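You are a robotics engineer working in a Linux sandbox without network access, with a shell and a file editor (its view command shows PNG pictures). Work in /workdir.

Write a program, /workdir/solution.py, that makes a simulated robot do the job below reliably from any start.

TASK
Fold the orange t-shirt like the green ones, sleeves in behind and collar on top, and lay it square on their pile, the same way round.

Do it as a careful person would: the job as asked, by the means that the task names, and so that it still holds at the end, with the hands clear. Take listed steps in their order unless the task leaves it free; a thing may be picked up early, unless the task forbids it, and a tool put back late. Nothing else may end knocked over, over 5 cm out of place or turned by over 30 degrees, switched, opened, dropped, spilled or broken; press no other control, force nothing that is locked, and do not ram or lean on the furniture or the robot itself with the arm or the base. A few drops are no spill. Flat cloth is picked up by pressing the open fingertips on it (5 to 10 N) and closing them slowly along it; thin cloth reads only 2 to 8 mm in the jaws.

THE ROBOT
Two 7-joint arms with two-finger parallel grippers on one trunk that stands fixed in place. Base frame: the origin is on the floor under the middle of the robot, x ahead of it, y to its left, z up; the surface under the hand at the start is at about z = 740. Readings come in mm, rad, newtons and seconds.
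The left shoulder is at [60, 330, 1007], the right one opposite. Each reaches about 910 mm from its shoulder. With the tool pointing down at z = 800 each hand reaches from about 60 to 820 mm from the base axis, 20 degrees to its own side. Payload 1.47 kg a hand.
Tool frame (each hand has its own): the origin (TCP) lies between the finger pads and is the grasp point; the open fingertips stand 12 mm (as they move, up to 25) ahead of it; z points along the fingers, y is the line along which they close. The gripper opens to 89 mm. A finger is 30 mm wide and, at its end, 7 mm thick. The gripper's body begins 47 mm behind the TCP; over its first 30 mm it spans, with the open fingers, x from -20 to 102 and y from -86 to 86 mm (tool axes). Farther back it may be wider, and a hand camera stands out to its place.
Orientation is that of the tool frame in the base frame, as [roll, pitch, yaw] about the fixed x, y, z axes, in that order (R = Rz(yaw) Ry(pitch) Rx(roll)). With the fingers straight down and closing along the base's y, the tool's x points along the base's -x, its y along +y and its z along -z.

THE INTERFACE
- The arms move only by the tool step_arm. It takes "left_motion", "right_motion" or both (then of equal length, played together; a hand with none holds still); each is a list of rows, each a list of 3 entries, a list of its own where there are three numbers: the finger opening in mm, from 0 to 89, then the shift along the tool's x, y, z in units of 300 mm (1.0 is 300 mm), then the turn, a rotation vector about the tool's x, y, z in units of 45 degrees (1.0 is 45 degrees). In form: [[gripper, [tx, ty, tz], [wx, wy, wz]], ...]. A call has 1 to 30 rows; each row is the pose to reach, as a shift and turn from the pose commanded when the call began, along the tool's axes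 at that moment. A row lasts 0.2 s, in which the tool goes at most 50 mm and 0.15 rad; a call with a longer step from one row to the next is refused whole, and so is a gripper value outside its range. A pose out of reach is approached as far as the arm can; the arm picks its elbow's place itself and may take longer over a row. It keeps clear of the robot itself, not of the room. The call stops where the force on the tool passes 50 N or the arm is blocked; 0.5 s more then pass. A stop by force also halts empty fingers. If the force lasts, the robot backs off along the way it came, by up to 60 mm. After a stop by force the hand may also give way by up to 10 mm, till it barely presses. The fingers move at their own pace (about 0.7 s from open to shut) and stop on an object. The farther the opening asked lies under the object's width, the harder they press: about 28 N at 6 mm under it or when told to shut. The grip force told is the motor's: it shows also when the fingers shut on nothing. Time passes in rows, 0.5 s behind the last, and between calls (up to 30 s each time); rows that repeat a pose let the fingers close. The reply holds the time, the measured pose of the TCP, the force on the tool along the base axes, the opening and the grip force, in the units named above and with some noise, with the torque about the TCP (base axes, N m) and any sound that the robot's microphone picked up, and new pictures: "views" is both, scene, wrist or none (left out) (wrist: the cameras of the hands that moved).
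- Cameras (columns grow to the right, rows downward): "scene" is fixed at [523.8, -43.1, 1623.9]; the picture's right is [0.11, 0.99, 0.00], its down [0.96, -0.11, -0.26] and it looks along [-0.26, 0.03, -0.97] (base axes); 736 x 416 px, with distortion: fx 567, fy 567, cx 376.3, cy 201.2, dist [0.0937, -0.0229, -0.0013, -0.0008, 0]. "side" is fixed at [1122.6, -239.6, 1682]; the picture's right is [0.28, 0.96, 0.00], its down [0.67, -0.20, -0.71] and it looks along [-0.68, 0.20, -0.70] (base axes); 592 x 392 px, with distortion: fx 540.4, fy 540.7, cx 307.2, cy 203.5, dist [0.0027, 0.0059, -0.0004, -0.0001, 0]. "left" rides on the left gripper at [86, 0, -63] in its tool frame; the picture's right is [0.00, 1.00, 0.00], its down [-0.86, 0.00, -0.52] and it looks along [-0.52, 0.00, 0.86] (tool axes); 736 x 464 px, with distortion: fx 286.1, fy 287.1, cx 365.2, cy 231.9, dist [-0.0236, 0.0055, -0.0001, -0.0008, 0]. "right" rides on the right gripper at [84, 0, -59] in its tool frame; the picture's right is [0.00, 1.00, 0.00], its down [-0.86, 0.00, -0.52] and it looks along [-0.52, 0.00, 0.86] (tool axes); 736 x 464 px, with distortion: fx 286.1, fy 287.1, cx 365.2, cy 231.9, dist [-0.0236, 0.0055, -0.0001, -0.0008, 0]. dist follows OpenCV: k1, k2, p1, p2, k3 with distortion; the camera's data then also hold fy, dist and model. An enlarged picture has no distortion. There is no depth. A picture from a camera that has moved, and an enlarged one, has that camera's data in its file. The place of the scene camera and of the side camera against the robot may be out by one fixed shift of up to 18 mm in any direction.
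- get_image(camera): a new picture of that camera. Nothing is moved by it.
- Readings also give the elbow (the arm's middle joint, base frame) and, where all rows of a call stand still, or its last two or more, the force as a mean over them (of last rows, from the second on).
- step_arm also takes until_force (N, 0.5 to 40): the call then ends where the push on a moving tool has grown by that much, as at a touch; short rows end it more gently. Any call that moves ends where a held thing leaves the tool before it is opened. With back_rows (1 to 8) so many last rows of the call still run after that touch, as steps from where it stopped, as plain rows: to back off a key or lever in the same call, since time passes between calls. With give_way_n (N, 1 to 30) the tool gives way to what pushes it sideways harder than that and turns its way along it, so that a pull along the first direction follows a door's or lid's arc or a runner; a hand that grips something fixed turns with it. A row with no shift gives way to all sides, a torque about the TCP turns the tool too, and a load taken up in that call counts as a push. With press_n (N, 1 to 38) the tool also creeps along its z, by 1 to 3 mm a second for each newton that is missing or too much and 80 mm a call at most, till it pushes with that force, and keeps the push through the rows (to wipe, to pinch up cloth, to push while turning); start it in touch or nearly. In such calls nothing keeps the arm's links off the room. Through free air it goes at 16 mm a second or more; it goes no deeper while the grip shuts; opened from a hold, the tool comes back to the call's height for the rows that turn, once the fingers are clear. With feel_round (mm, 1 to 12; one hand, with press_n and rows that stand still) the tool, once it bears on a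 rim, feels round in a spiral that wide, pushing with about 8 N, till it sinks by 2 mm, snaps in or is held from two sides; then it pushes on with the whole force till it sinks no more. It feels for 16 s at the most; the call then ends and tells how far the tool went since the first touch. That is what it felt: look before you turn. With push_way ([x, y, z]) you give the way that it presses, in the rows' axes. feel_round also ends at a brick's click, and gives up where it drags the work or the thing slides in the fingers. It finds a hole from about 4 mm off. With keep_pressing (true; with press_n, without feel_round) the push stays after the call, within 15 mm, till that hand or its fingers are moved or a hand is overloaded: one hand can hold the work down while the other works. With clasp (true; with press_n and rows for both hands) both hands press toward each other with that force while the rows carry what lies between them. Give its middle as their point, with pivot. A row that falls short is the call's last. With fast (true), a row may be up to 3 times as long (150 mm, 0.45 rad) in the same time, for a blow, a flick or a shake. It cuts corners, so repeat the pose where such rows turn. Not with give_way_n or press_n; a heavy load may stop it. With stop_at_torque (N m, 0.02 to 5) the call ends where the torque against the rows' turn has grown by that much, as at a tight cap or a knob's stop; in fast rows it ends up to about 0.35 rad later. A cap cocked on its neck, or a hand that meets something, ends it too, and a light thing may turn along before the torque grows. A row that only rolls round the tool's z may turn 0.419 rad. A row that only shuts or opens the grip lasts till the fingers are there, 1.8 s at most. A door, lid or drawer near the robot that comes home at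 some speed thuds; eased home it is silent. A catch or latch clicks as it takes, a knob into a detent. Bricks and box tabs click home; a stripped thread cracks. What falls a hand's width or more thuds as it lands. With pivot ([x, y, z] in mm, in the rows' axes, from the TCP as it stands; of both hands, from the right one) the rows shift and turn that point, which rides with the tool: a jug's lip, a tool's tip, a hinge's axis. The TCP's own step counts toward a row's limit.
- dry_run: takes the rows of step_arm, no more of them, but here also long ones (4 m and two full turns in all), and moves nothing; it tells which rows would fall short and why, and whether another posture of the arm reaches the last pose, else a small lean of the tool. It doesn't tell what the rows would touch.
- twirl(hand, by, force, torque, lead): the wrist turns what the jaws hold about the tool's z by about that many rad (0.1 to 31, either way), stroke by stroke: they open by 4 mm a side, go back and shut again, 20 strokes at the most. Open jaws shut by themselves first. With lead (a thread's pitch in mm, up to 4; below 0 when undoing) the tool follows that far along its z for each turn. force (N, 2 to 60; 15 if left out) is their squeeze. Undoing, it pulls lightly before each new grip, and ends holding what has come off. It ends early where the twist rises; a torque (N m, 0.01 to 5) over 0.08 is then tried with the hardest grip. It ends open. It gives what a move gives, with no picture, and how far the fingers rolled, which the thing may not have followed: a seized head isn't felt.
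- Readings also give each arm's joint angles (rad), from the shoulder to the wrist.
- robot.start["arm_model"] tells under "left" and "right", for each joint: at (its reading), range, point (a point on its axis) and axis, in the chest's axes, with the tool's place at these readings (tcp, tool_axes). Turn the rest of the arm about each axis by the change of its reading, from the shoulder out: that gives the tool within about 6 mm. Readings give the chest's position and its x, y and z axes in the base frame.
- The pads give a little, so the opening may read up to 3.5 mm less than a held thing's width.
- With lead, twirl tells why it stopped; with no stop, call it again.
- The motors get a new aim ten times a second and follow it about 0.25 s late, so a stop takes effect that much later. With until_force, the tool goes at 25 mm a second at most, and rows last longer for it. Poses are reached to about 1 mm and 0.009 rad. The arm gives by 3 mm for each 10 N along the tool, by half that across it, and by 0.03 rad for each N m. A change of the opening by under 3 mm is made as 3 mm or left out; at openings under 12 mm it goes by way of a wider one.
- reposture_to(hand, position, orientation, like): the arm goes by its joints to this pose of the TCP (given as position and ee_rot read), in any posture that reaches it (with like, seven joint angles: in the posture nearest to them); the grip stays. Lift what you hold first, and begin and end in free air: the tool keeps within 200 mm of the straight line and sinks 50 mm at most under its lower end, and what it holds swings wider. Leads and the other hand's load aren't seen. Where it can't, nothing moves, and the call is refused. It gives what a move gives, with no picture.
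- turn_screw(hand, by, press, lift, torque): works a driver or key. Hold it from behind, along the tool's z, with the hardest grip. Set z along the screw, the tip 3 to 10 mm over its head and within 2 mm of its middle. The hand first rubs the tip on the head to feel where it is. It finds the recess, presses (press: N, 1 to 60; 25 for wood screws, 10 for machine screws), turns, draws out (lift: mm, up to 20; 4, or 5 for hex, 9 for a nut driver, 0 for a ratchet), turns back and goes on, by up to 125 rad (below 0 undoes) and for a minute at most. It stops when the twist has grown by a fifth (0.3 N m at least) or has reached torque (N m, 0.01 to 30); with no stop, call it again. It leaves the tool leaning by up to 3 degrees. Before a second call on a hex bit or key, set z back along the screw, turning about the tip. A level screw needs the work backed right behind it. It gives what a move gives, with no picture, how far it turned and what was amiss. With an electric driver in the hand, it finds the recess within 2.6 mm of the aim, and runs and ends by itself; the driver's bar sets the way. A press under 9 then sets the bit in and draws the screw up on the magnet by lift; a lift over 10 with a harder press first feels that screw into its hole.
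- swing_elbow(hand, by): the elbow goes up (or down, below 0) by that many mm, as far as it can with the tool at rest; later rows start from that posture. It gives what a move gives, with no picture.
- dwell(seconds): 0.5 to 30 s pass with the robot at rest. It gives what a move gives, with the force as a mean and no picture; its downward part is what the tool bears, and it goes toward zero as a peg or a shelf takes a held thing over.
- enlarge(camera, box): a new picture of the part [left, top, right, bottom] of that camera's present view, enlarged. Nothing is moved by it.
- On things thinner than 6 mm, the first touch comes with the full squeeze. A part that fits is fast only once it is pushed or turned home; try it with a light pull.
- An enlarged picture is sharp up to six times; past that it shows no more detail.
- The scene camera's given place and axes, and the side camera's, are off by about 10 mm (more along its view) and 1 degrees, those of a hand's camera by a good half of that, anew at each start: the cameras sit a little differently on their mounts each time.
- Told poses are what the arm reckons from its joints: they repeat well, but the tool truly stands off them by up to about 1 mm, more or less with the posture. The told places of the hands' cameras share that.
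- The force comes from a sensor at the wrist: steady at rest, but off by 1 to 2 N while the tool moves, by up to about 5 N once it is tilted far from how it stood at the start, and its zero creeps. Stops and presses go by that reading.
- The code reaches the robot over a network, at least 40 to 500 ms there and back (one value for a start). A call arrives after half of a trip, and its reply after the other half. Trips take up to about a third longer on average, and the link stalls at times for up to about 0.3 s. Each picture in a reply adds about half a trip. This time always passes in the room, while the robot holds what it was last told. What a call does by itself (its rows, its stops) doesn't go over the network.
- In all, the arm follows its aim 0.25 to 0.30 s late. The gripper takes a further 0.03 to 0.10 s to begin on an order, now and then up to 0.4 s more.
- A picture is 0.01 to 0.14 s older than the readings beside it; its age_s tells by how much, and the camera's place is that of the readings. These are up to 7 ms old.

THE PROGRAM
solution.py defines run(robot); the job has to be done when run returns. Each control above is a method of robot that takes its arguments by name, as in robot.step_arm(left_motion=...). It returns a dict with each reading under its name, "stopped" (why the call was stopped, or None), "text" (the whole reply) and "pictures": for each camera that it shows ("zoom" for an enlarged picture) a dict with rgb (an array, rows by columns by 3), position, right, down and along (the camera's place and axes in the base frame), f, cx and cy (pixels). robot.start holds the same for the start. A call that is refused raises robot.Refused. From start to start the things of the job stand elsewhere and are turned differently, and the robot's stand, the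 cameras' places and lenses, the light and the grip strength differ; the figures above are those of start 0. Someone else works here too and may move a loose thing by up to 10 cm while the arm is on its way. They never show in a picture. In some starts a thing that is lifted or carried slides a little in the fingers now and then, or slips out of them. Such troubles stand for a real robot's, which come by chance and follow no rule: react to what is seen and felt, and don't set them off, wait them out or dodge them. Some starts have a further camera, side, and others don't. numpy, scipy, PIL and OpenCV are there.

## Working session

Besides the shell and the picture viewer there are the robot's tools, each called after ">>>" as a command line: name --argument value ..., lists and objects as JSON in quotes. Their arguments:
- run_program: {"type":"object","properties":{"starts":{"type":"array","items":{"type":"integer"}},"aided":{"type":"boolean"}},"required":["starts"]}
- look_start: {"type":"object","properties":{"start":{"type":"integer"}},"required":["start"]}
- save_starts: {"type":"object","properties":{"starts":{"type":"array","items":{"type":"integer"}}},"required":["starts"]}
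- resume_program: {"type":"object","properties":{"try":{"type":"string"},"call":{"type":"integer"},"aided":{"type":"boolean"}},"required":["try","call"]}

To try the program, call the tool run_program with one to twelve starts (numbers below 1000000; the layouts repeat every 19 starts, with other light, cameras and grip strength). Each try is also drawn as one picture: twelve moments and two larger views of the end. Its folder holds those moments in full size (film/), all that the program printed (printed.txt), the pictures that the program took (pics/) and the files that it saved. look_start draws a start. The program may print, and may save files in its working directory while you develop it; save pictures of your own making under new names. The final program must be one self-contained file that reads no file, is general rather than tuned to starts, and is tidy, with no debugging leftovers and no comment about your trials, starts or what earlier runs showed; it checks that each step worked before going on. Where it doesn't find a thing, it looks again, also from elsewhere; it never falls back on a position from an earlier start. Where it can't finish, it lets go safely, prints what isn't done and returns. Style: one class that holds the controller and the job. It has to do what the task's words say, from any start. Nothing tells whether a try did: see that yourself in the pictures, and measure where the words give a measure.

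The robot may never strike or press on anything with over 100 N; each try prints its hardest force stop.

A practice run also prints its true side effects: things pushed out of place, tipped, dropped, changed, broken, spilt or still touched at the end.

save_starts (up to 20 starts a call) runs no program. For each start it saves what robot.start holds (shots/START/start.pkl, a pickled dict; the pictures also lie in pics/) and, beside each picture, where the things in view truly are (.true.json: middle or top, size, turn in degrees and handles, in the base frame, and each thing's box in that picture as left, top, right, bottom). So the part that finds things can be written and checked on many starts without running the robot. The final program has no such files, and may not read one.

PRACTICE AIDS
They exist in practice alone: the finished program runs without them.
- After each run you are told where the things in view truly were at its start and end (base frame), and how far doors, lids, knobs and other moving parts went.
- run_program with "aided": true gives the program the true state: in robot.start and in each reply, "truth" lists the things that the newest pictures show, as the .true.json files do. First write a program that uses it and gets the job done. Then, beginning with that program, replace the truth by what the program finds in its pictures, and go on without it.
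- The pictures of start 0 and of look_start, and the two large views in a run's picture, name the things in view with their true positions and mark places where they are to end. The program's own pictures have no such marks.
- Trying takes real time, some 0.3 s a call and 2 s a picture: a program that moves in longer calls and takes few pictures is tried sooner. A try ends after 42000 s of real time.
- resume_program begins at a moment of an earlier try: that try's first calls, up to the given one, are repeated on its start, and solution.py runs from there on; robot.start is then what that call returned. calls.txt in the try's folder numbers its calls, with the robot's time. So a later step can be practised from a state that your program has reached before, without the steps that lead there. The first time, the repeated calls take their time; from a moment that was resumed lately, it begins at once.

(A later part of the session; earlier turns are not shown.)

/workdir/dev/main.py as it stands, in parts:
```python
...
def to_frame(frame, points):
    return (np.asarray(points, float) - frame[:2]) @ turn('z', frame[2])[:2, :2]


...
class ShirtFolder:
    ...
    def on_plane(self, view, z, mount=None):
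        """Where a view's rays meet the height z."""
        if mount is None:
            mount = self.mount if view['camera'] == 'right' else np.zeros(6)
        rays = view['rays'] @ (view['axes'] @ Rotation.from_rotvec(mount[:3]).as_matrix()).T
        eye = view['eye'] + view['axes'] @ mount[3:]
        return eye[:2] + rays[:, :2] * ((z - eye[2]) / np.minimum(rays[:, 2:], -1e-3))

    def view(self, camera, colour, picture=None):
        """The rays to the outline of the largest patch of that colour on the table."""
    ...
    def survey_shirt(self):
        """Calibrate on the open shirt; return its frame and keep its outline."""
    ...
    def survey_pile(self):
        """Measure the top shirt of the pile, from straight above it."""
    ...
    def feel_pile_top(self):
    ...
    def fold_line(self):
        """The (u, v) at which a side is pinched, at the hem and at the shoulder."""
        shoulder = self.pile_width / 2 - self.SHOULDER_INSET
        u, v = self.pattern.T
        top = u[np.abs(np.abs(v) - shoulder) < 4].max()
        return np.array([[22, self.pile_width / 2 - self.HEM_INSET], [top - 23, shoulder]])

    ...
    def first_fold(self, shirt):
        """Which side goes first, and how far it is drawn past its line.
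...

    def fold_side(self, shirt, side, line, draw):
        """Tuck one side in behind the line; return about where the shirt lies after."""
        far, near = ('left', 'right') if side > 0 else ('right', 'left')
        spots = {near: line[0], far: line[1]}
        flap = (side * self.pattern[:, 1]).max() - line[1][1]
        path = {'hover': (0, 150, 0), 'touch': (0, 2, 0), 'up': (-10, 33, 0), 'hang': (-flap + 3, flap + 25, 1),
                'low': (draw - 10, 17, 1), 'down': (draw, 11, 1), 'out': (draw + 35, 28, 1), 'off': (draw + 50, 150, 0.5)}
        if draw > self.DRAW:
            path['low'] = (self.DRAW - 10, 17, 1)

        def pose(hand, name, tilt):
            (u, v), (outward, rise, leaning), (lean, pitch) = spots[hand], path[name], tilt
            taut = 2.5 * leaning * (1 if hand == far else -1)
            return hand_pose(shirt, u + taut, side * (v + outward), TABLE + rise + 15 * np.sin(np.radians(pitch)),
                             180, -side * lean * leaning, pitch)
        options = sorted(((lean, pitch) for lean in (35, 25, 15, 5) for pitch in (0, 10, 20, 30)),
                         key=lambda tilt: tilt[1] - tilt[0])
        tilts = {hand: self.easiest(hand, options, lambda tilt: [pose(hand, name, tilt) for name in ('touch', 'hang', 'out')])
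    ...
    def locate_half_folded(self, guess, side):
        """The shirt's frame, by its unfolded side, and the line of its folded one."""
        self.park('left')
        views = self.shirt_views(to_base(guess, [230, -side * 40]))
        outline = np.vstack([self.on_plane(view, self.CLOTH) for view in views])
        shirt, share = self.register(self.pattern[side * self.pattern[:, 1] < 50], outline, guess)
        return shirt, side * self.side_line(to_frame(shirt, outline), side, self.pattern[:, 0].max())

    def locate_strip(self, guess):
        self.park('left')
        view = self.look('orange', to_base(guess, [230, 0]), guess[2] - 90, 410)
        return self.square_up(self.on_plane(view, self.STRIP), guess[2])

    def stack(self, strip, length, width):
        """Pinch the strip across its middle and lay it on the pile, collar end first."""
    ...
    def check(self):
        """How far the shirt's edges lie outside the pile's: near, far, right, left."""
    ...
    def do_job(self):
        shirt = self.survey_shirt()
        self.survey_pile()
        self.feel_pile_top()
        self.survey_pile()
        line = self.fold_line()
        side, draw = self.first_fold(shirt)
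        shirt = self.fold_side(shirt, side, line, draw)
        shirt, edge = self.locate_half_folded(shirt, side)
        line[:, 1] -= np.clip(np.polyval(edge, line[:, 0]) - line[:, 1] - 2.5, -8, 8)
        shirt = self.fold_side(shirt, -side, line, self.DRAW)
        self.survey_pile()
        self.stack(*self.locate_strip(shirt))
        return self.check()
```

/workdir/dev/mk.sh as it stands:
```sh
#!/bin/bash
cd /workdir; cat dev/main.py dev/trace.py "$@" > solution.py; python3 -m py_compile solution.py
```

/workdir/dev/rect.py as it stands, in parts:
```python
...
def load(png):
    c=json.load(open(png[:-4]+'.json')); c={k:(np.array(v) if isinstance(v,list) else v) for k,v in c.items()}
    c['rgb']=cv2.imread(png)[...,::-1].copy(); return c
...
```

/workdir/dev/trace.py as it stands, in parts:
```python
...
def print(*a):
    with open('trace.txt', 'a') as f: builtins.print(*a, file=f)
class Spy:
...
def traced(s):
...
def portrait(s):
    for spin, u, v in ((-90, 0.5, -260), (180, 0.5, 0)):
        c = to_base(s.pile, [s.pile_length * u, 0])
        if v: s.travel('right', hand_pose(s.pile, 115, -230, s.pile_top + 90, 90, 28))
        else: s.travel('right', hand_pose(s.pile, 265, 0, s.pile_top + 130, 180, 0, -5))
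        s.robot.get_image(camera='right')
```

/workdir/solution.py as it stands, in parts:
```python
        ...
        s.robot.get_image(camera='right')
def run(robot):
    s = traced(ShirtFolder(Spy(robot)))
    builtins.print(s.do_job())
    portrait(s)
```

```bash
cd /workdir && cat runs/013_start26/trace.txt | cut -c1-260; cat runs/013_start26/printed.txt | tail -20
```

```text
    1 repost t=2.5 real=2 | l [ 400  430 1045] F[0 0 0] w88.9 g0 q[-0.6 -0.4  0.2  2.2  0.1  1.3 -1.2] | r [ 435 -158 1023] F[0 0 0] w88.9 g0 q[ 1.5 -0.4 -0.9  2.1 -0.3  1.3 -2.5]
    4 repost t=5.0 real=5 | l [ 400  430 1045] F[0 0 0] w88.9 g0 q[-0.6 -0.4  0.2  2.2  0.1  1.3 -1.2] | r [ 475  -66 1143] F[0 0 0] w88.9 g0 q[ 0.2 -0.1  0.2  1.7  0.3  1.4 -1.2]
    6 repost t=8.1 real=8 | l [ 400  430 1045] F[0 0 0] w88.9 g0 q[-0.6 -0.4  0.2  2.2  0.1  1.3 -1.2] | r [ 397  -33 1143] F[1 0 0] w88.9 g0 q[ 0.4 -0.3  0.3  1.9 -0.1  1.3  0.8]
    8 repost t=10.1 real=10 | l [ 400  430 1045] F[0 0 0] w88.9 g0 q[-0.6 -0.4  0.2  2.2  0.1  1.3 -1.2] | r [ 367 -149  983] F[0 0 0] w88.9 g0 q[ 0.3 -0.4  0.4  2.4 -0.2  1.2  1.7]
== calibrate True
   mount [-0.2  0.4 -0.2] [  0.6  -4.6 -12.8]
== survey_shirt [240.7  29.4   2.9]
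   TRUE corners [[-2.0, 167.0], [-1.0, -167.0], [345.0, -251.0], [344.0, 253.0]] own [[-2.0, 167.0], [-1.0, -167.0], [345.0, -251.0], [344.0, 253.0]] neck [432.9   0.4] top 748.0 open 1.0
   12 repost t=16.0 real=17 | l [ 400  430 1045] F[0 0 0] w88.9 g0 q[-0.6 -0.4  0.2  2.2  0.1  1.3 -1.2] | r [ 348 -445 1043] F[0 0 0] w88.9 g0 q[-0.7 -0.5  0.1  2.2  0.3  1.5 -2.2]
   14 repost t=17.0 real=18 | l [ 400  430 1045] F[0 0 0] w88.9 g0 q[-0.6 -0.4  0.2  2.2  0.1  1.3 -1.2] | r [ 385 -438 1043] F[0 0 0] w88.9 g0 q[-0.7 -0.4  0.2  2.2  0.3  1.5 -2.2]
== survey_pile None
   pile [ 278.3 -395.7   10.6] 219.9 177.4 780.0
   true centre in my pile frame [110.7   0.2] dyaw -0.6
   16 repost t=19.0 real=21 | l [ 400  430 1045] F[0 0 0] w88.9 g0 q[-0.6 -0.4  0.2  2.2  0.1  1.3 -1.2] | r [ 386 -375  935] F[0 0 0] w88.9 g0 q[-0.4 -0.5  0.2  2.6  0.1  1.  -1.2]
   17 step_a t=20.0 real=21 | l [ 400  430 1045] F[0 0 0] w88.9 g0 q[-0.6 -0.4  0.2  2.2  0.1  1.3 -1.2] | r [ 387 -376  875] F[0 0 0] w0.0 g22 q[-0.4 -0.3  0.3  2.7  0.1  0.8 -1.2]
   18 step_a t=24.7 real=26 | l [ 400  430 1045] F[0 0 0] w88.9 g0 q[-0.6 -0.4  0.2  2.2  0.1  1.3 -1.2] | r [ 387 -375  805] F[-1  0  2] w0.0 g21 q[-0.4 -0.1  0.3  2.7  0.1  0.5 -1.2]
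     !! stopped in row 21 (right hand): the force on the tool changed by as much as was asked; the commanded pose now lies on the row's line, as far along as the tool got
   19 step_a t=26.1 real=29 | l [ 400  430 1045] F[0 0 0] w88.9 g0 q[-0.6 -0.4  0.2  2.2  0.1  1.3 -1.2] | r [ 385 -376  935] F[0 0 0] w0.0 g23 q[-0.4 -0.5  0.2  2.6  0.1  1.  -1.2]
   20 step_a t=27.5 real=30 | l [ 400  430 1045] F[0 0 0] w88.9 g0 q[-0.6 -0.4  0.2  2.2  0.1  1.3 -1.2] | r [ 386 -376  935] F[0 0 0] w88.9 g0 q[-0.4 -0.5  0.2  2.6  0.1  1.  -1.2]
== feel_pile_top None
   21 repost t=29.4 real=31 | l [ 400  430 1045] F[0 0 0] w88.9 g0 q[-0.6 -0.4  0.2  2.2  0.1  1.3 -1.2] | r [ 387 -438 1043] F[0 0 0] w88.9 g0 q[-0.7 -0.4  0.2  2.2  0.3  1.5 -2.2]
== survey_pile None
   pile [ 278.1 -396.1   10.7] 221.7 177.8 779.8
   true centre in my pile frame [110.9   0.5] dyaw -0.7
== fold_line [[ 22.   91.4]
 [408.5  81.4]]
== first_fold (-1, 45.0)
== easiest (35, 0)
== easiest (35, 0)
   23 repost t=33.3 real=35 | l [ 400  430 1045] F[0 0 0] w88.9 g0 q[-0.6 -0.4  0.2  2.2  0.1  1.3 -1.2] | r [653 -31 914] F[ 0 -1  0] w88.9 g0 q[ 0.3  0.8  0.3  1.1 -0.2  1.3  0.5]
   24 repost t=36.7 real=37 | l [267 -61 915] F[0 0 0] w88.9 g0 q[ 0.6 -0.   0.4  2.2  0.   0.9  1.1] | r [652 -31 914] F[0 0 0] w88.9 g0 q[ 0.3  0.8  0.3  1.1 -0.2  1.3  0.5]
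   25 step_a t=38.3 real=45 | l [268 -61 767] F[0 0 1] w36.0 g0 q[ 0.7  0.3  0.4  2.3 -0.2  0.5  1.3] | r [653 -31 768] F[-1  1 17] w36.0 g1 q[ 0.3  0.9  0.3  1.3 -0.2  1.   0.5]
   26 step_a t=46.6 real=218 | l [268 -62 767] F[0 0 7] w3.8 g28 q[ 0.7  0.3  0.4  2.4 -0.2  0.5  1.3] | r [653 -30 768] F[-1  0  7] w4.5 g6 q[ 0.3  0.9  0.3  1.3 -0.2  1.   0.5]
   27 step_a t=50.0 real=289 | l [257  98 960] F[1 1 0] w3.5 g28 q[ 0.6 -0.1  0.4  2.2 -0.2  1.6  1.1] | r [646 128 957] F[-1  0  0] w3.8 g5 q[0.2 0.9 0.6 1.1 0.1 1.  0.4]
   28 step_a t=54.2 real=368 | l [ 268 -121  772] F[0 1 0] w3.5 g28 q[ 0.9  0.9  0.4  1.4 -0.4  1.6  1.5] | r [657 -90 772] F[0 0 0] w3.8 g5 q[-0.3  0.9  0.6  1.6  0.2  0.7 -0.1]
   29 step_a t=55.2 real=382 | l [ 268 -121  772] F[0 1 1] w19.6 g0 q[ 0.9  0.9  0.4  1.4 -0.4  1.6  1.5] | r [657 -90 772] F[0 0 0] w19.9 g0 q[-0.3  0.9  0.6  1.6  0.2  0.7 -0.1]
   30 step_a t=56.6 real=393 | l [ 270 -155  788] F[0 1 1] w19.6 g0 q[ 1.   1.   0.4  1.2 -0.4  1.7  1.5] | r [ 661 -125  788] F[0 0 0] w19.9 g0 q[-0.3  0.9  0.6  1.6  0.2  0.8 -0.1]
   31 step_a t=58.1 real=394 | l [ 272 -163  915] F[0 1 1] w19.6 g0 q[ 0.9  0.6  0.5  1.5 -0.3  1.5  1.4] | r [ 659 -133  914] F[0 0 0] w19.9 g0 q[-0.2  0.6  0.5  1.5  0.   1.   0.2]
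   32 step_a t=59.5 real=395 | l [ 271 -163  914] F[0 0 0] w88.9 g0 q[ 0.9  0.6  0.5  1.5 -0.3  1.5  1.4] | r [ 659 -133  914] F[0 0 0] w88.5 g0 q[-0.2  0.6  0.5  1.5  0.   1.   0.2]
== fold_side [243.5 -25.5   2.9]
   33 repost t=63.2 real=398 | l [ 400  430 1045] F[0 0 0] w88.9 g0 q[-0.6 -0.4  0.2  2.2  0.1  1.3 -1.2] | r [ 659 -133  914] F[0 0 0] w88.5 g0 q[-0.2  0.6  0.5  1.5  0.   1.   0.2]
   34 repost t=65.5 real=400 | l [ 400  430 1045] F[0 0 0] w88.9 g0 q[-0.6 -0.4  0.2  2.2  0.1  1.3 -1.2] | r [ 452  -76 1144] F[0 0 1] w88.5 g0 q[ 0.2 -0.1  0.2  1.7  0.3  1.4 -1.2]
   36 repost t=68.8 real=403 | l [ 400  430 1045] F[0 0 0] w88.9 g0 q[-0.6 -0.4  0.2  2.2  0.1  1.3 -1.2] | r [ 396  -30 1143] F[1 0 0] w88.5 g0 q[ 0.4 -0.3  0.4  1.9 -0.1  1.3  0.8]
== register (array([240.8, -29.9,   3.4]), np.float64(1.0))
== locate_half_folded (array([240.8, -29.9,   3.4]), array([-0. , 96.2]))
   TRUE corners [[-1.0, 160.0], [2.0, -95.0], [425.0, -83.0], [344.0, 251.0]] own [[-1.0, 160.0], [-1.0, -28.0], [337.0, 70.0], [344.0, 251.0]] neck [431.2   4.3] top 758.0 open 0.78
== easiest (35, 0)
== easiest (35, 0)
   38 repost t=70.2 real=405 | l [ 400  430 1045] F[0 0 0] w88.9 g0 q[-0.6 -0.4  0.2  2.2  0.1  1.3 -1.2] | r [257  61 915] F[0 0 1] w88.5 g0 q[ 0.7 -0.   0.4  2.2  0.   0.9  1. ]
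   39 repost t=72.9 real=407 | l [644  75 915] F[1 0 0] w88.9 g0 q[ 0.2  0.6  0.3  1.3 -0.2  1.2  0.6] | r [257  61 915] F[1 0 0] w88.5 g0 q[ 0.7 -0.   0.4  2.2  0.   0.9  1. ]
   40 step_a t=74.5 real=413 | l [643  74 767] F[0 0 0] w36.0 g0 q[ 0.2  0.8  0.3  1.4 -0.2  0.9  0.6] | r [257  62 768] F[-1  0  4] w35.7 g0 q[ 0.8  0.3  0.3  2.4 -0.1  0.5  1.1]
   41 step_a t=82.3 real=561 | l [644  73 767] F[-1  0  7] w4.5 g9 q[ 0.2  0.8  0.3  1.5 -0.2  0.9  0.6] | r [258  62 768] F[0 0 7] w3.8 g9 q[ 0.8  0.3  0.3  2.4 -0.1  0.5  1.2]
   42 step_a t=85.7 real=617 | l [656 -85 958] F[ 0 -1 -1] w3.8 g9 q[0.1 0.8 0.6 1.2 0.2 0.9 0.5] | r [ 264 -101  960] F[0 0 0] w3.1 g8 q[ 0.8 -0.1  0.3  2.2 -0.3  1.6  1.1]
   43 step_a t=89.9 real=679 | l [642 133 770] F[ 0 -1  0] w3.8 g9 q[-0.4  0.8  0.6  1.8  0.3  0.6 -0.1] | r [251 120 770] F[0 0 1] w3.1 g7 q[ 1.   0.8  0.3  1.5 -0.4  1.5  1.4]
   44 step_a t=90.8 real=692 | l [642 133 770] F[ 0 -1  0] w19.9 g0 q[-0.4  0.8  0.6  1.8  0.3  0.6 -0.1] | r [251 120 771] F[ 0 -1  2] w19.9 g0 q[ 1.   0.8  0.3  1.5 -0.4  1.5  1.4]
   45 step_a t=92.9 real=710 | l [640 169 789] F[ 0 -1  0] w19.9 g0 q[ 0.   0.6  0.1  1.8  0.8  0.8 -0.4] | r [249 155 787] F[0 0 0] w20.3 g0 q[ 1.1  0.9  0.3  1.3 -0.4  1.6  1.4]
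   46 step_a t=94.7 real=711 | l [639 177 914] F[ 0 -1  0] w19.9 g0 q[ 0.3  0.4 -0.2  1.7  0.4  1.  -0. ] | r [250 164 914] F[0 0 0] w20.3 g0 q[ 0.9  0.5  0.4  1.5 -0.3  1.5  1.3]
   47 step_a t=96.1 real=712 | l [639 178 914] F[0 0 0] w88.9 g0 q[ 0.3  0.4 -0.2  1.7  0.4  1.  -0. ] | r [250 164 914] F[0 0 0] w88.9 g0 q[ 0.9  0.5  0.4  1.5 -0.3  1.5  1.3]
== fold_side [237.5  25.    3.4]
   48 repost t=100.8 real=716 | l [639 178 914] F[0 0 0] w88.9 g0 q[ 0.3  0.4 -0.2  1.7  0.4  1.  -0. ] | r [ 387 -438 1043] F[0 0 0] w88.9 g0 q[-0.7 -0.4  0.2  2.2  0.3  1.5 -2.2]
== survey_pile None
   pile [ 278.  -396.1   10.6] 221.3 177.7 779.8
   true centre in my pile frame [111.    0.7] dyaw -0.6
   50 repost t=103.0 real=718 | l [ 400  430 1045] F[0 0 0] w88.9 g0 q[-0.6 -0.4  0.2  2.2  0.1  1.3 -1.2] | r [ 387 -437 1043] F[0 0 0] w88.9 g0 q[-0.7 -0.4  0.2  2.2  0.3  1.5 -2.2]
   51 repost t=105.1 real=720 | l [ 400  430 1045] F[0 0 0] w88.9 g0 q[-0.6 -0.4  0.2  2.2  0.1  1.3 -1.2] | r [ 471  -23 1063] F[0 0 0] w88.9 g0 q[ 0.2 -0.   0.3  1.8  0.3  1.2 -1.2]
== locate_strip (array([243. ,  13.2,   2.5]), np.float64(439.64697626717503), np.float64(197.4715631533847))
   TRUE corners [[-7.0, 98.0], [4.0, -98.0], [413.0, -93.0], [420.0, 100.0]] own [[-8.0, 42.0], [4.0, -50.0], [340.0, -35.0], [329.0, -34.0]] neck [424.4  23.4] top 764.0 open 0.57
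== easiest (32.0, 40)
== easiest (32.0, 10)
== easiest (32.0, 40)
== easiest (32.0, 10)
   53 repost t=109.3 real=723 | l [ 400  430 1045] F[0 0 0] w88.9 g0 q[-0.6 -0.4  0.2  2.2  0.1  1.3 -1.2] | r [ 449 -110  924] F[0 0 0] w88.9 g0 q[ 0.1 -0.1  0.3  2.3  0.4  0.9  1.6]
   54 repost t=110.8 real=724 | l [437 154 924] F[ 0 -1  0] w88.9 g0 q[ 0.1 -0.2  0.2  2.4  0.5  0.9 -1.5] | r [ 449 -110  924] F[0 0 0] w88.9 g0 q[ 0.1 -0.1  0.3  2.3  0.4  0.9  1.6]
   55 step_a t=112.0 real=725 | l [441  94 844] F[ 0 -1  0] w44.1 g0 q[ 0.2  0.   0.3  2.4  0.5  0.6 -1.5] | r [447 -51 844] F[0 0 0] w44.4 g0 q[0.2 0.1 0.4 2.3 0.4 0.6 1.7]
   56 step_a t=112.9 real=730 | l [439  95 773] F[ 0 -1  1] w44.1 g0 q[ 0.2  0.2  0.3  2.4  0.6  0.4 -1.6] | r [446 -51 775] F[0 0 0] w44.4 g0 q[0.2 0.3 0.3 2.3 0.5 0.4 1.6]
   57 step_a t=121.1 real=879 | l [441  93 772] F[ 1 -1  7] w7.3 g14 q[ 0.2  0.3  0.3  2.4  0.6  0.3 -1.6] | r [448 -48 773] F[0 0 7] w7.3 g15 q[0.3 0.3 0.3 2.3 0.5 0.4 1.6]
   58 step_a t=122.3 real=901 | l [438  95 810] F[ 0 -1  0] w6.6 g12 q[ 0.2  0.1  0.3  2.4  0.5  0.5 -1.5] | r [444 -51 809] F[0 0 0] w6.6 g15 q[0.3 0.2 0.3 2.3 0.5 0.5 1.7]
   59 step_a t=125.3 real=953 | l [ 434  101 1042] F[ 0 -2 -1] w6.6 g12 q[ 0.2 -0.5  0.2  2.4  0.7  0.8 -1.6] | r [ 442  -58 1043] F[0 1 0] w6.6 g14 q[ 0.2 -0.4  0.2  2.3  0.7  0.8  1.5]
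   60 step_a t=128.7 real=1015 | l [ 465 -282 1039] F[ 0 -1 -1] w6.3 g11 q[ 0.5  0.5  0.6  1.5 -1.2  0.6  0.2] | r [ 494 -436 1038] F[1 1 0] w6.3 g14 q[ 0.  -0.2 -0.6  2.2  0.8  1.2  0.2]
   61 step_a t=132.7 real=1097 | l [ 274 -315  826] F[ 0 -1  1] w6.3 g11 q[ 0.7  0.7  0.6  1.8 -1.3  0.4  0.7] | r [ 302 -471  825] F[0 1 1] w5.9 g12 q[-0.2 -0.1 -0.6  2.6  0.4  1.1  0.2]
   62 step_a t=133.9 real=1122 | l [ 274 -315  825] F[ 0 -1  0] w30.4 g0 q[ 0.7  0.8  0.6  1.8 -1.3  0.4  0.7] | r [ 302 -471  825] F[0 0 0] w30.1 g0 q[-0.2 -0.1 -0.6  2.6  0.4  1.1  0.2]
   63 step_a t=136.5 real=1142 | l [ 279 -286  952] F[ 0 -1 -1] w30.4 g0 q[ 0.4  0.5  0.9  1.9 -0.9  0.5  0.4] | r [ 319 -499  951] F[0 0 0] w30.1 g0 q[-0.2 -0.3 -0.6  2.3  0.3  1.4  0.4]
   64 step_a t=139.3 real=1144 | l [ 401  108 1043] F[0 0 0] w30.4 g0 q[-1.3  1.   2.1  2.2 -0.6  1.3 -0.5] | r [ 319 -499  950] F[0 0 0] w30.1 g0 q[-0.2 -0.3 -0.6  2.3  0.3  1.4  0.4]
== stack None
   65 repost t=142.8 real=1146 | l [ 400  430 1045] F[0 0 0] w30.4 g0 q[-0.6 -0.4  0.2  2.2  0.1  1.3 -1.2] | r [ 319 -498  950] F[0 0 0] w30.1 g0 q[-0.2 -0.3 -0.6  2.3  0.3  1.4  0.4]
   66 step_a t=144.0 real=1147 | l [ 400  430 1045] F[0 0 0] w30.4 g0 q[-0.6 -0.4  0.2  2.2  0.1  1.3 -1.2] | r [ 319 -499  950] F[0 0 0] w88.5 g0 q[-0.2 -0.3 -0.6  2.3  0.3  1.4  0.4]
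   67 repost t=147.7 real=1150 | l [ 400  430 1045] F[0 0 0] w30.4 g0 q[-0.6 -0.4  0.2  2.2  0.1  1.3 -1.2] | r [ 387 -438 1063] F[0 0 0] w88.5 g0 q[-0.7 -0.4  0.2  2.1  0.3  1.6 -2.2]
== check [11.7 12.4 20.2 21.6]
   TRUE corners [[-1.0, 94.0], [7.0, -94.0], [203.0, -98.0], [210.0, 112.0]] own [[154.0, 53.0], [166.0, -55.0], [178.0, -45.0], [135.0, -18.0]] neck [221.7  26.9] top 820.0 open 0.34
   69 repost t=151.7 real=1153 | l [ 400  430 1045] F[0 0 0] w30.4 g0 q[-0.6 -0.4  0.2  2.2  0.1  1.3 -1.2] | r [ 436 -613  891] F[0 0 0] w88.5 g0 q[-1.   0.4  0.3  1.7  0.2  1.4  0.6]
   71 repost t=153.4 real=1156 | l [ 400  430 1045] F[0 0 0] w30.4 g0 q[-0.6 -0.4  0.2  2.2  0.1  1.3 -1.2] | r [ 541 -347  935] F[0 0 1] w88.5 g0 q[-0.3  0.1  0.3  2.  -0.1  1.1 -0.2]
[11.7 12.4 20.2 21.6]
```

View /workdir/runs/013_start26/film.png

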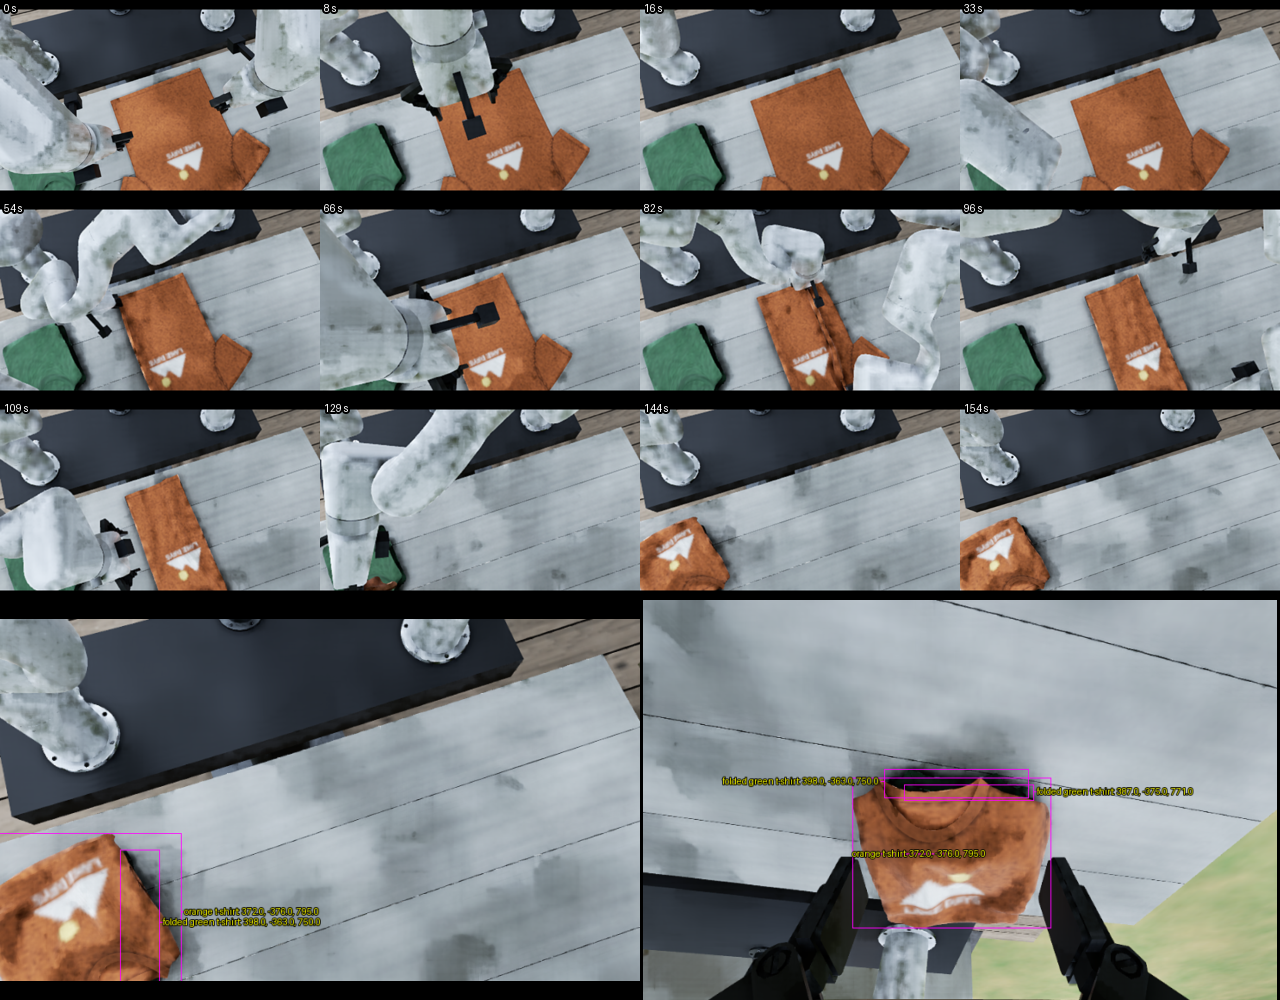

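```bash
cd /workdir && cat dev/m.py; F=""; for s in 26 19 28 35; do F="$F $(ls runs/013_start$s/pics/*_right.png | tail -3)"; done; python3 - $F <<'E'
import sys,cv2,numpy as np
ims=[cv2.imread(f) for f in sys.argv[1:]]
rows=[np.hstack([cv2.resize(i[60:400,130:600],(470,340)) for i in ims[k:k+3]]) for k in range(0,len(ims),3)]
cv2.imwrite('/workdir/viz/a.png',np.vstack(rows[:3]))
E
```

```text
import sys,cv2,numpy as np,glob
# usage: m.py out cols w files...
out,cols,w=sys.argv[1],int(sys.argv[2]),int(sys.argv[3]); fs=sys.argv[4:]
h=int(w*0.63); ims=[]
for f in fs:
    im=cv2.imread(f); s=min(w/im.shape[1],h/im.shape[0]); im=cv2.resize(im,None,fx=s,fy=s,interpolation=cv2.INTER_AREA)
    c=np.zeros((h,w,3),np.uint8); c[:im.shape[0],:im.shape[1]]=im[:h,:w]
    p=f.split('/'); lab=(p[1] if len(p)>2 else '')+' '+p[-1][:-4]
    cv2.putText(c,lab,(4,16),0,0.5,(0,0,0),3);cv2.putText(c,lab,(4,16),0,0.5,(0,255,255),1); ims.append(c)
while len(ims)%cols: ims.append(np.zeros_like(ims[0]))
cv2.imwrite(out,np.vstack([np.hstack(ims[i:i+cols]) for i in range(0,len(ims),cols)]))
```

View /workdir/viz/a.png

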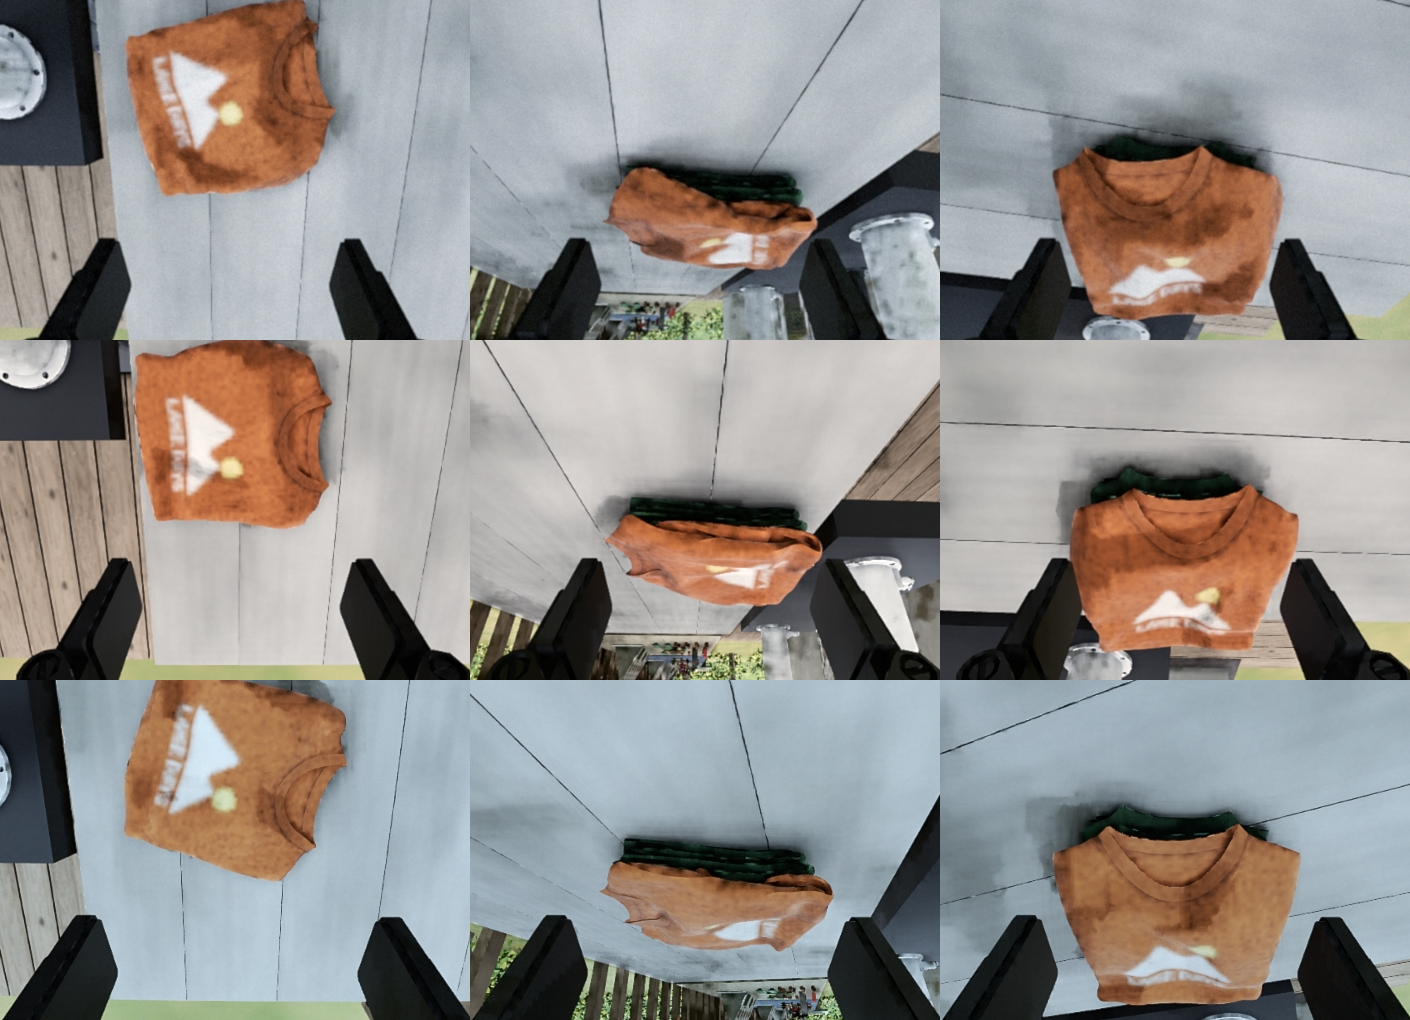

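```bash
cd /workdir && for d in runs/013*; do echo -n "$d: "; grep -E 'F\[[ -]*[0-9]+ +-?[0-9]+ +[5-9]\] w[0-9]\.' $d/trace.txt | grep -oE 'w[0-9.]+ g[0-9]+' | tr '\n' ' '; echo; done; for r in 003 004 005 006 007 008 009 010; do echo "== $r"; grep -n -A8 'def pinch' runs/${r}_start7/solution.py | grep -i 'range\|width\|rows' | head -3; grep -ohE 'w[2-9]\.[0-9] g[0-9.]+' runs/${r}_start7/*.txt | uniq | head -30 | tr '\n' ' '; echo; done; sed -n 26p runs/013_start26/calls.txt | cut -c1-900
```

```text
runs/013_start19: w4.4 g6 w4.4 g5 w4.8 g6 w4.8 g6 w7.5 g12 w7.1 g12 
runs/013_start22: w4.5 g7 w4.8 g7 w4.5 g28 w4.8 g6 w7.5 g15 w8.1 g16 
runs/013_start26: w3.8 g28 w4.5 g6 w4.5 g9 w3.8 g9 w7.3 g14 w7.3 g15 
runs/013_start28: w4.0 g28 w5.0 g6 w5.3 g4 w4.3 g6 w7.6 g17 w7.6 g14 
runs/013_start31: w4.6 g5 w5.3 g7 w4.9 g6 w4.6 g3 w6.8 g14 w6.8 g12 
runs/013_start32: w4.1 g28 w4.4 g4 w4.1 g9 w3.7 g28 w8.2 g16 w6.8 g14 
runs/013_start34: w4.4 g10 w4.4 g7 w5.2 g7 w5.2 g4 w7.6 g13 w8.0 g13 
runs/013_start35: w4.4 g5 w4.0 g27 w4.4 g7 w5.2 g4 w7.6 g11 w6.8 g11 
== 003
85-    return x.rows(paths, 'pinch', press_n=force, **kw)

== 004
85-    return x.rows(paths, 'pinch', press_n=force, **kw)

== 005
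87-    return x.rows(paths, 'pinch', press_n=force, **kw)

== 006
125-    return x.rows(paths, 'pinch', press_n=force, **kw)

== 007
125-    return x.rows(paths, 'pinch', press_n=force, **kw)

== 008
125-    return x.rows(paths, 'pinch', press_n=force, **kw)

== 009
125-    return x.rows(paths, 'pinch', press_n=force, **kw)

== 010
125-    return x.rows(paths, 'pinch', press_n=force, **kw)

26 46.6 s step_arm
```

```bash
cd /workdir && sed -n 112,126p runs/010_start7/solution.py; grep -h -A1 'pinch' runs/0{03,05,08,09,10}_start7/printed.txt | cut -c1-220 | head -30
```

```text
        if best is None or c < best[0]: best = c, q
    print('like', h, np.round(best[1], 2).tolist(), best[0])
    x.last = x.r.reposture_to(hand=h, position=list(map(float, p)), orientation=Rot.from_matrix(R).as_euler('xyz').tolist(), like=best[1].tolist())
    x.rep('reposture')
def frame(x):
    t = x.thing('orange')[0]; c = np.array(t['own_corners'])
    o = (c[0]+c[1])/2; d = np.array(t['neck'])-o; yaw = np.degrees(np.arctan2(d[1], d[0])); o[2] = 0
    return o, yaw
def pinch(x, hands, w0, n=10, force=7, **kw):
    paths = {}
    for h in hands:
        p, R = x.pose(h)
        paths[h] = [(p, R, g) for g in [w0]*4+list(np.linspace(w0, 0, n+1))[1:]+[0, 0]]
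    return x.rows(paths, 'pinch', press_n=force, **kw)
TIP = 25.
[pinch] t=8.7 real=66 stop=None
     left [639.2, 140.6, 767.3] F [-0.8, -0.4, 7.1] w 3.6 gf 19.6
--
[pinch] t=76.2 real=177 stop=None
     left [457.9, 98.0, 769.8] F [0.2, 0.3, 9.7] w 3.2 gf 27.9 q [0.091, 0.337, 0.216, 2.388, 1.48, 0.651, -2.536] elb [203.9, 306.0, 1267.1]
--
[pinch] t=77.0 real=158 stop=None
     left [456.7, 117.3, 772.0] F [-0.3, 0.8, 7.6] w 7.2 gf 12.0 q [0.106, 0.264, 0.316, 2.429, 0.904, 0.38, -1.909] elb [182.0, 301.0, 1277.0]
--
[pinch] t=77.2 real=107 stop=None
     left [456.7, 121.6, 772.0] F [0.5, 0.6, 7.0] w 7.6 gf 11.9 q [0.117, 0.255, 0.321, 2.435, 0.436, 0.356, -1.454] elb [179.1, 298.9, 1278.1]
```

```bash
cd /workdir && python3 - <<'E'
import json
for t in json.load(open('shots/7/pics/000_scene.true.json'))['things']: print(t)
E
ls runs/013_start26/pics | tail -8; cat runs/013_start26/calls.txt | tail -3; cat dev/rect.py
```

```text
{'name': 'orange t-shirt', 'centre': [470.0, 42.0, 742.0], 'corners': [[230.0, 196.0, 742.0], [248.0, -137.0, 742.0], [598.0, -204.0, 743.0], [571.0, 300.0, 743.0]], 'top_z': 748.0, 'own_corners': [[230.0, 196.0, 742.0], [248.0, -137.0, 742.0], [598.0, -204.0, 743.0], [571.0, 300.0, 743.0]], 'lies_open': 1.0, 'neck': [673.0, 52.0, 742.0], 'box': [274, 78, 584, 358]}
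{'name': 'folded green t-shirt', 'centre': [387.0, -375.0, 771.0], 'size': [189.0, 229.0, 21.0], 'yaw': -80.0, 'tilt': 0, 'foot_top_z': [761.0, 782.0], 'box': [643, 166, 770, 315]}
{'name': 'folded green t-shirt', 'centre': [398.0, -363.0, 750.0], 'size': [189.0, 229.0, 21.0], 'yaw': -83.0, 'tilt': 0, 'foot_top_z': [738.0, 762.0], 'box': [633, 167, 713, 312]}
065_right.json
065_right.png
086_right.json
086_right.png
089_right.json
089_right.png
091_right.json
091_right.png
70 151.7 s get_image
71 153.4 s reposture_to
72 153.5 s get_image
import numpy as np,cv2,json,pickle
def load(png):
    c=json.load(open(png[:-4]+'.json')); c={k:(np.array(v) if isinstance(v,list) else v) for k,v in c.items()}
    c['rgb']=cv2.imread(png)[...,::-1].copy(); return c
def project(c,P):
    d=np.asarray(P,float)-c['position']; z=d@c['along']; zz=np.where(z>1,z,np.nan)
    x=d@c['right']/zz; y=d@c['down']/zz
    k1,k2,p1,p2,k3=c.get('dist',np.zeros(5)); r2=x*x+y*y; f=1+k1*r2+k2*r2**2+k3*r2**3
    xd=x*f+2*p1*x*y+p2*(r2+2*x*x); yd=y*f+p1*(r2+2*y*y)+2*p2*x*y
    bad=r2>3
    return np.where(bad,np.nan,c['cx']+c['f']*xd),np.where(bad,np.nan,c['cy']+c.get('fy',c['f'])*yd)
def top(c,z,o,yaw,ur,vr,s=1.,grid=True):
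    """picture with +u up, +v left"""
    u=np.arange(ur[1],ur[0],-1/s); v=np.arange(vr[1],vr[0],-1/s); U,V=np.meshgrid(u,v,indexing='ij')
    a=np.radians(yaw); P=np.stack([o[0]+U*np.cos(a)-V*np.sin(a),o[1]+U*np.sin(a)+V*np.cos(a),U*0+z],-1)
    px,py=project(c,P); im=cv2.remap(c['rgb'],np.nan_to_num(px,nan=-9).astype('f4'),np.nan_to_num(py,nan=-9).astype('f4'),cv2.INTER_LINEAR)[...,::-1].copy()
    if grid:
        g=im.copy()
        for k in range(-1000,1000,50):
            r=int((ur[1]-k)*s); q=int((vr[1]-k)*s)
            cv2.line(g,(0,r),(9999,r),(255,0,0),1); cv2.line(g,(q,0),(q,9999),(255,0,0),1)
            cv2.putText(im,str(k),(2,r-2),0,0.4,(255,0,0),1);cv2.putText(im,str(k),(q+2,12),0,0.4,(255,0,0),1)
        im=cv2.addWeighted(im,.75,g,.25,0)
    return im
```

```bash
cd /workdir && python3 - <<'E'
s=open('dev/main.py').read()
s=s.replace('''    def fold_side(self, shirt, side, line, draw):''','''    def fold_side(self, shirt, side, line, draw, clearance):''')
s=s.replace('''        path = {'hover': (0, 150, 0), 'touch': (0, 2, 0), 'up': (-10, 33, 0), 'hang': (-flap + 3, flap + 25, 1),
                'low': (draw - 10, 17, 1), 'down': (draw, 11, 1), 'out': (draw + 35, 28, 1), 'off': (draw + 50, 150, 0.5)}
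        if draw > self.DRAW:
            path['low'] = (self.DRAW - 10, 17, 1)
''','''        path = {'hover': (0, 150, 0), 'touch': (0, 2, 0), 'up': (-10, 33, 0), 'hang': (-flap + 10, flap + clearance, 1),
                'low': (min(draw, self.DRAW) - 10, 20, 1), 'down': (draw, 13, 1), 'out': (draw + 35, 30, 1),
                'off': (draw + 45, 150, 0.5)}
''')
s=s.replace("self.fold_side(shirt, side, line, draw)","self.fold_side(shirt, side, line, draw, 15)")
open('dev/main.py','w').write(s)
t=open('dev/trace.py').read()
t+='''
def profile(s, frame, z, us):
    v = s.view('right', 'orange'); p = to_frame(frame, s.on_plane(v, z)); out = []
    for u in us:
        q = p[np.abs(p[:, 0] - u) < 6, 1]
        out.append(f"{u}:{q.max():.0f}/{q.min():.0f}" if len(q) else f"{u}:-")
    print('== profile', *out, 'u', p[:, 0].min().round(), p[:, 0].max().round())
def start_number():
    import re
    return int(re.findall(r'start(\\d+)', os.getcwd())[-1])
'''
open('dev/trace.py','w').write(t)
open('dev/t4.py','w').write('''
def run(robot):
    k = (start_number() - 45) // 19
    d2, c2, pre = [(-10, -10, 2), (5, -10, 8), (20, -10, 15), (5, 15, 8)][k % 4]
    s = traced(ShirtFolder(Spy(robot)))
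    s.GRIP_LEAN, s.CARRY_LEAN, s.GRIP_INSET = [(18, 18, 34), (18, 18, 20), (18, 32, 20)][k // 4]
    print('== variant', d2, c2, pre, s.GRIP_LEAN, s.CARRY_LEAN, s.GRIP_INSET)
    s.SHOULDER_INSET, s.HEM_INSET = 11, 2
    shirt = s.survey_shirt(); s.survey_pile(); s.feel_pile_top(); s.survey_pile()
    line = s.fold_line()
    side, draw = s.first_fold(shirt)
    shirt = s.fold_side(shirt, side, line - [0, pre], draw, 15)
    shirt, edge = s.locate_half_folded(shirt, side)
    print('== edge', np.polyval(edge, line[:, 0]))
    shirt = s.fold_side(shirt, -side, line, d2, c2)
    s.survey_pile()
    strip = s.locate_strip(shirt)
    profile(s, strip[0], s.STRIP, (20, 110, 200, 290, 350, 400))
    s.stack(*strip)
    print('== check', s.check())
    profile(s, s.pile, s.pile_top + 20, (25, 60, 100, 140, 170, 195))
    portrait(s)
''')
E
sed -i 's/fs\[-4\]/fs[-6]/; s/fs\[-3\]/fs[-3]/' dev/tops.py; dev/mk.sh dev/t4.py; grep -c . solution.py
```

```text
560
```

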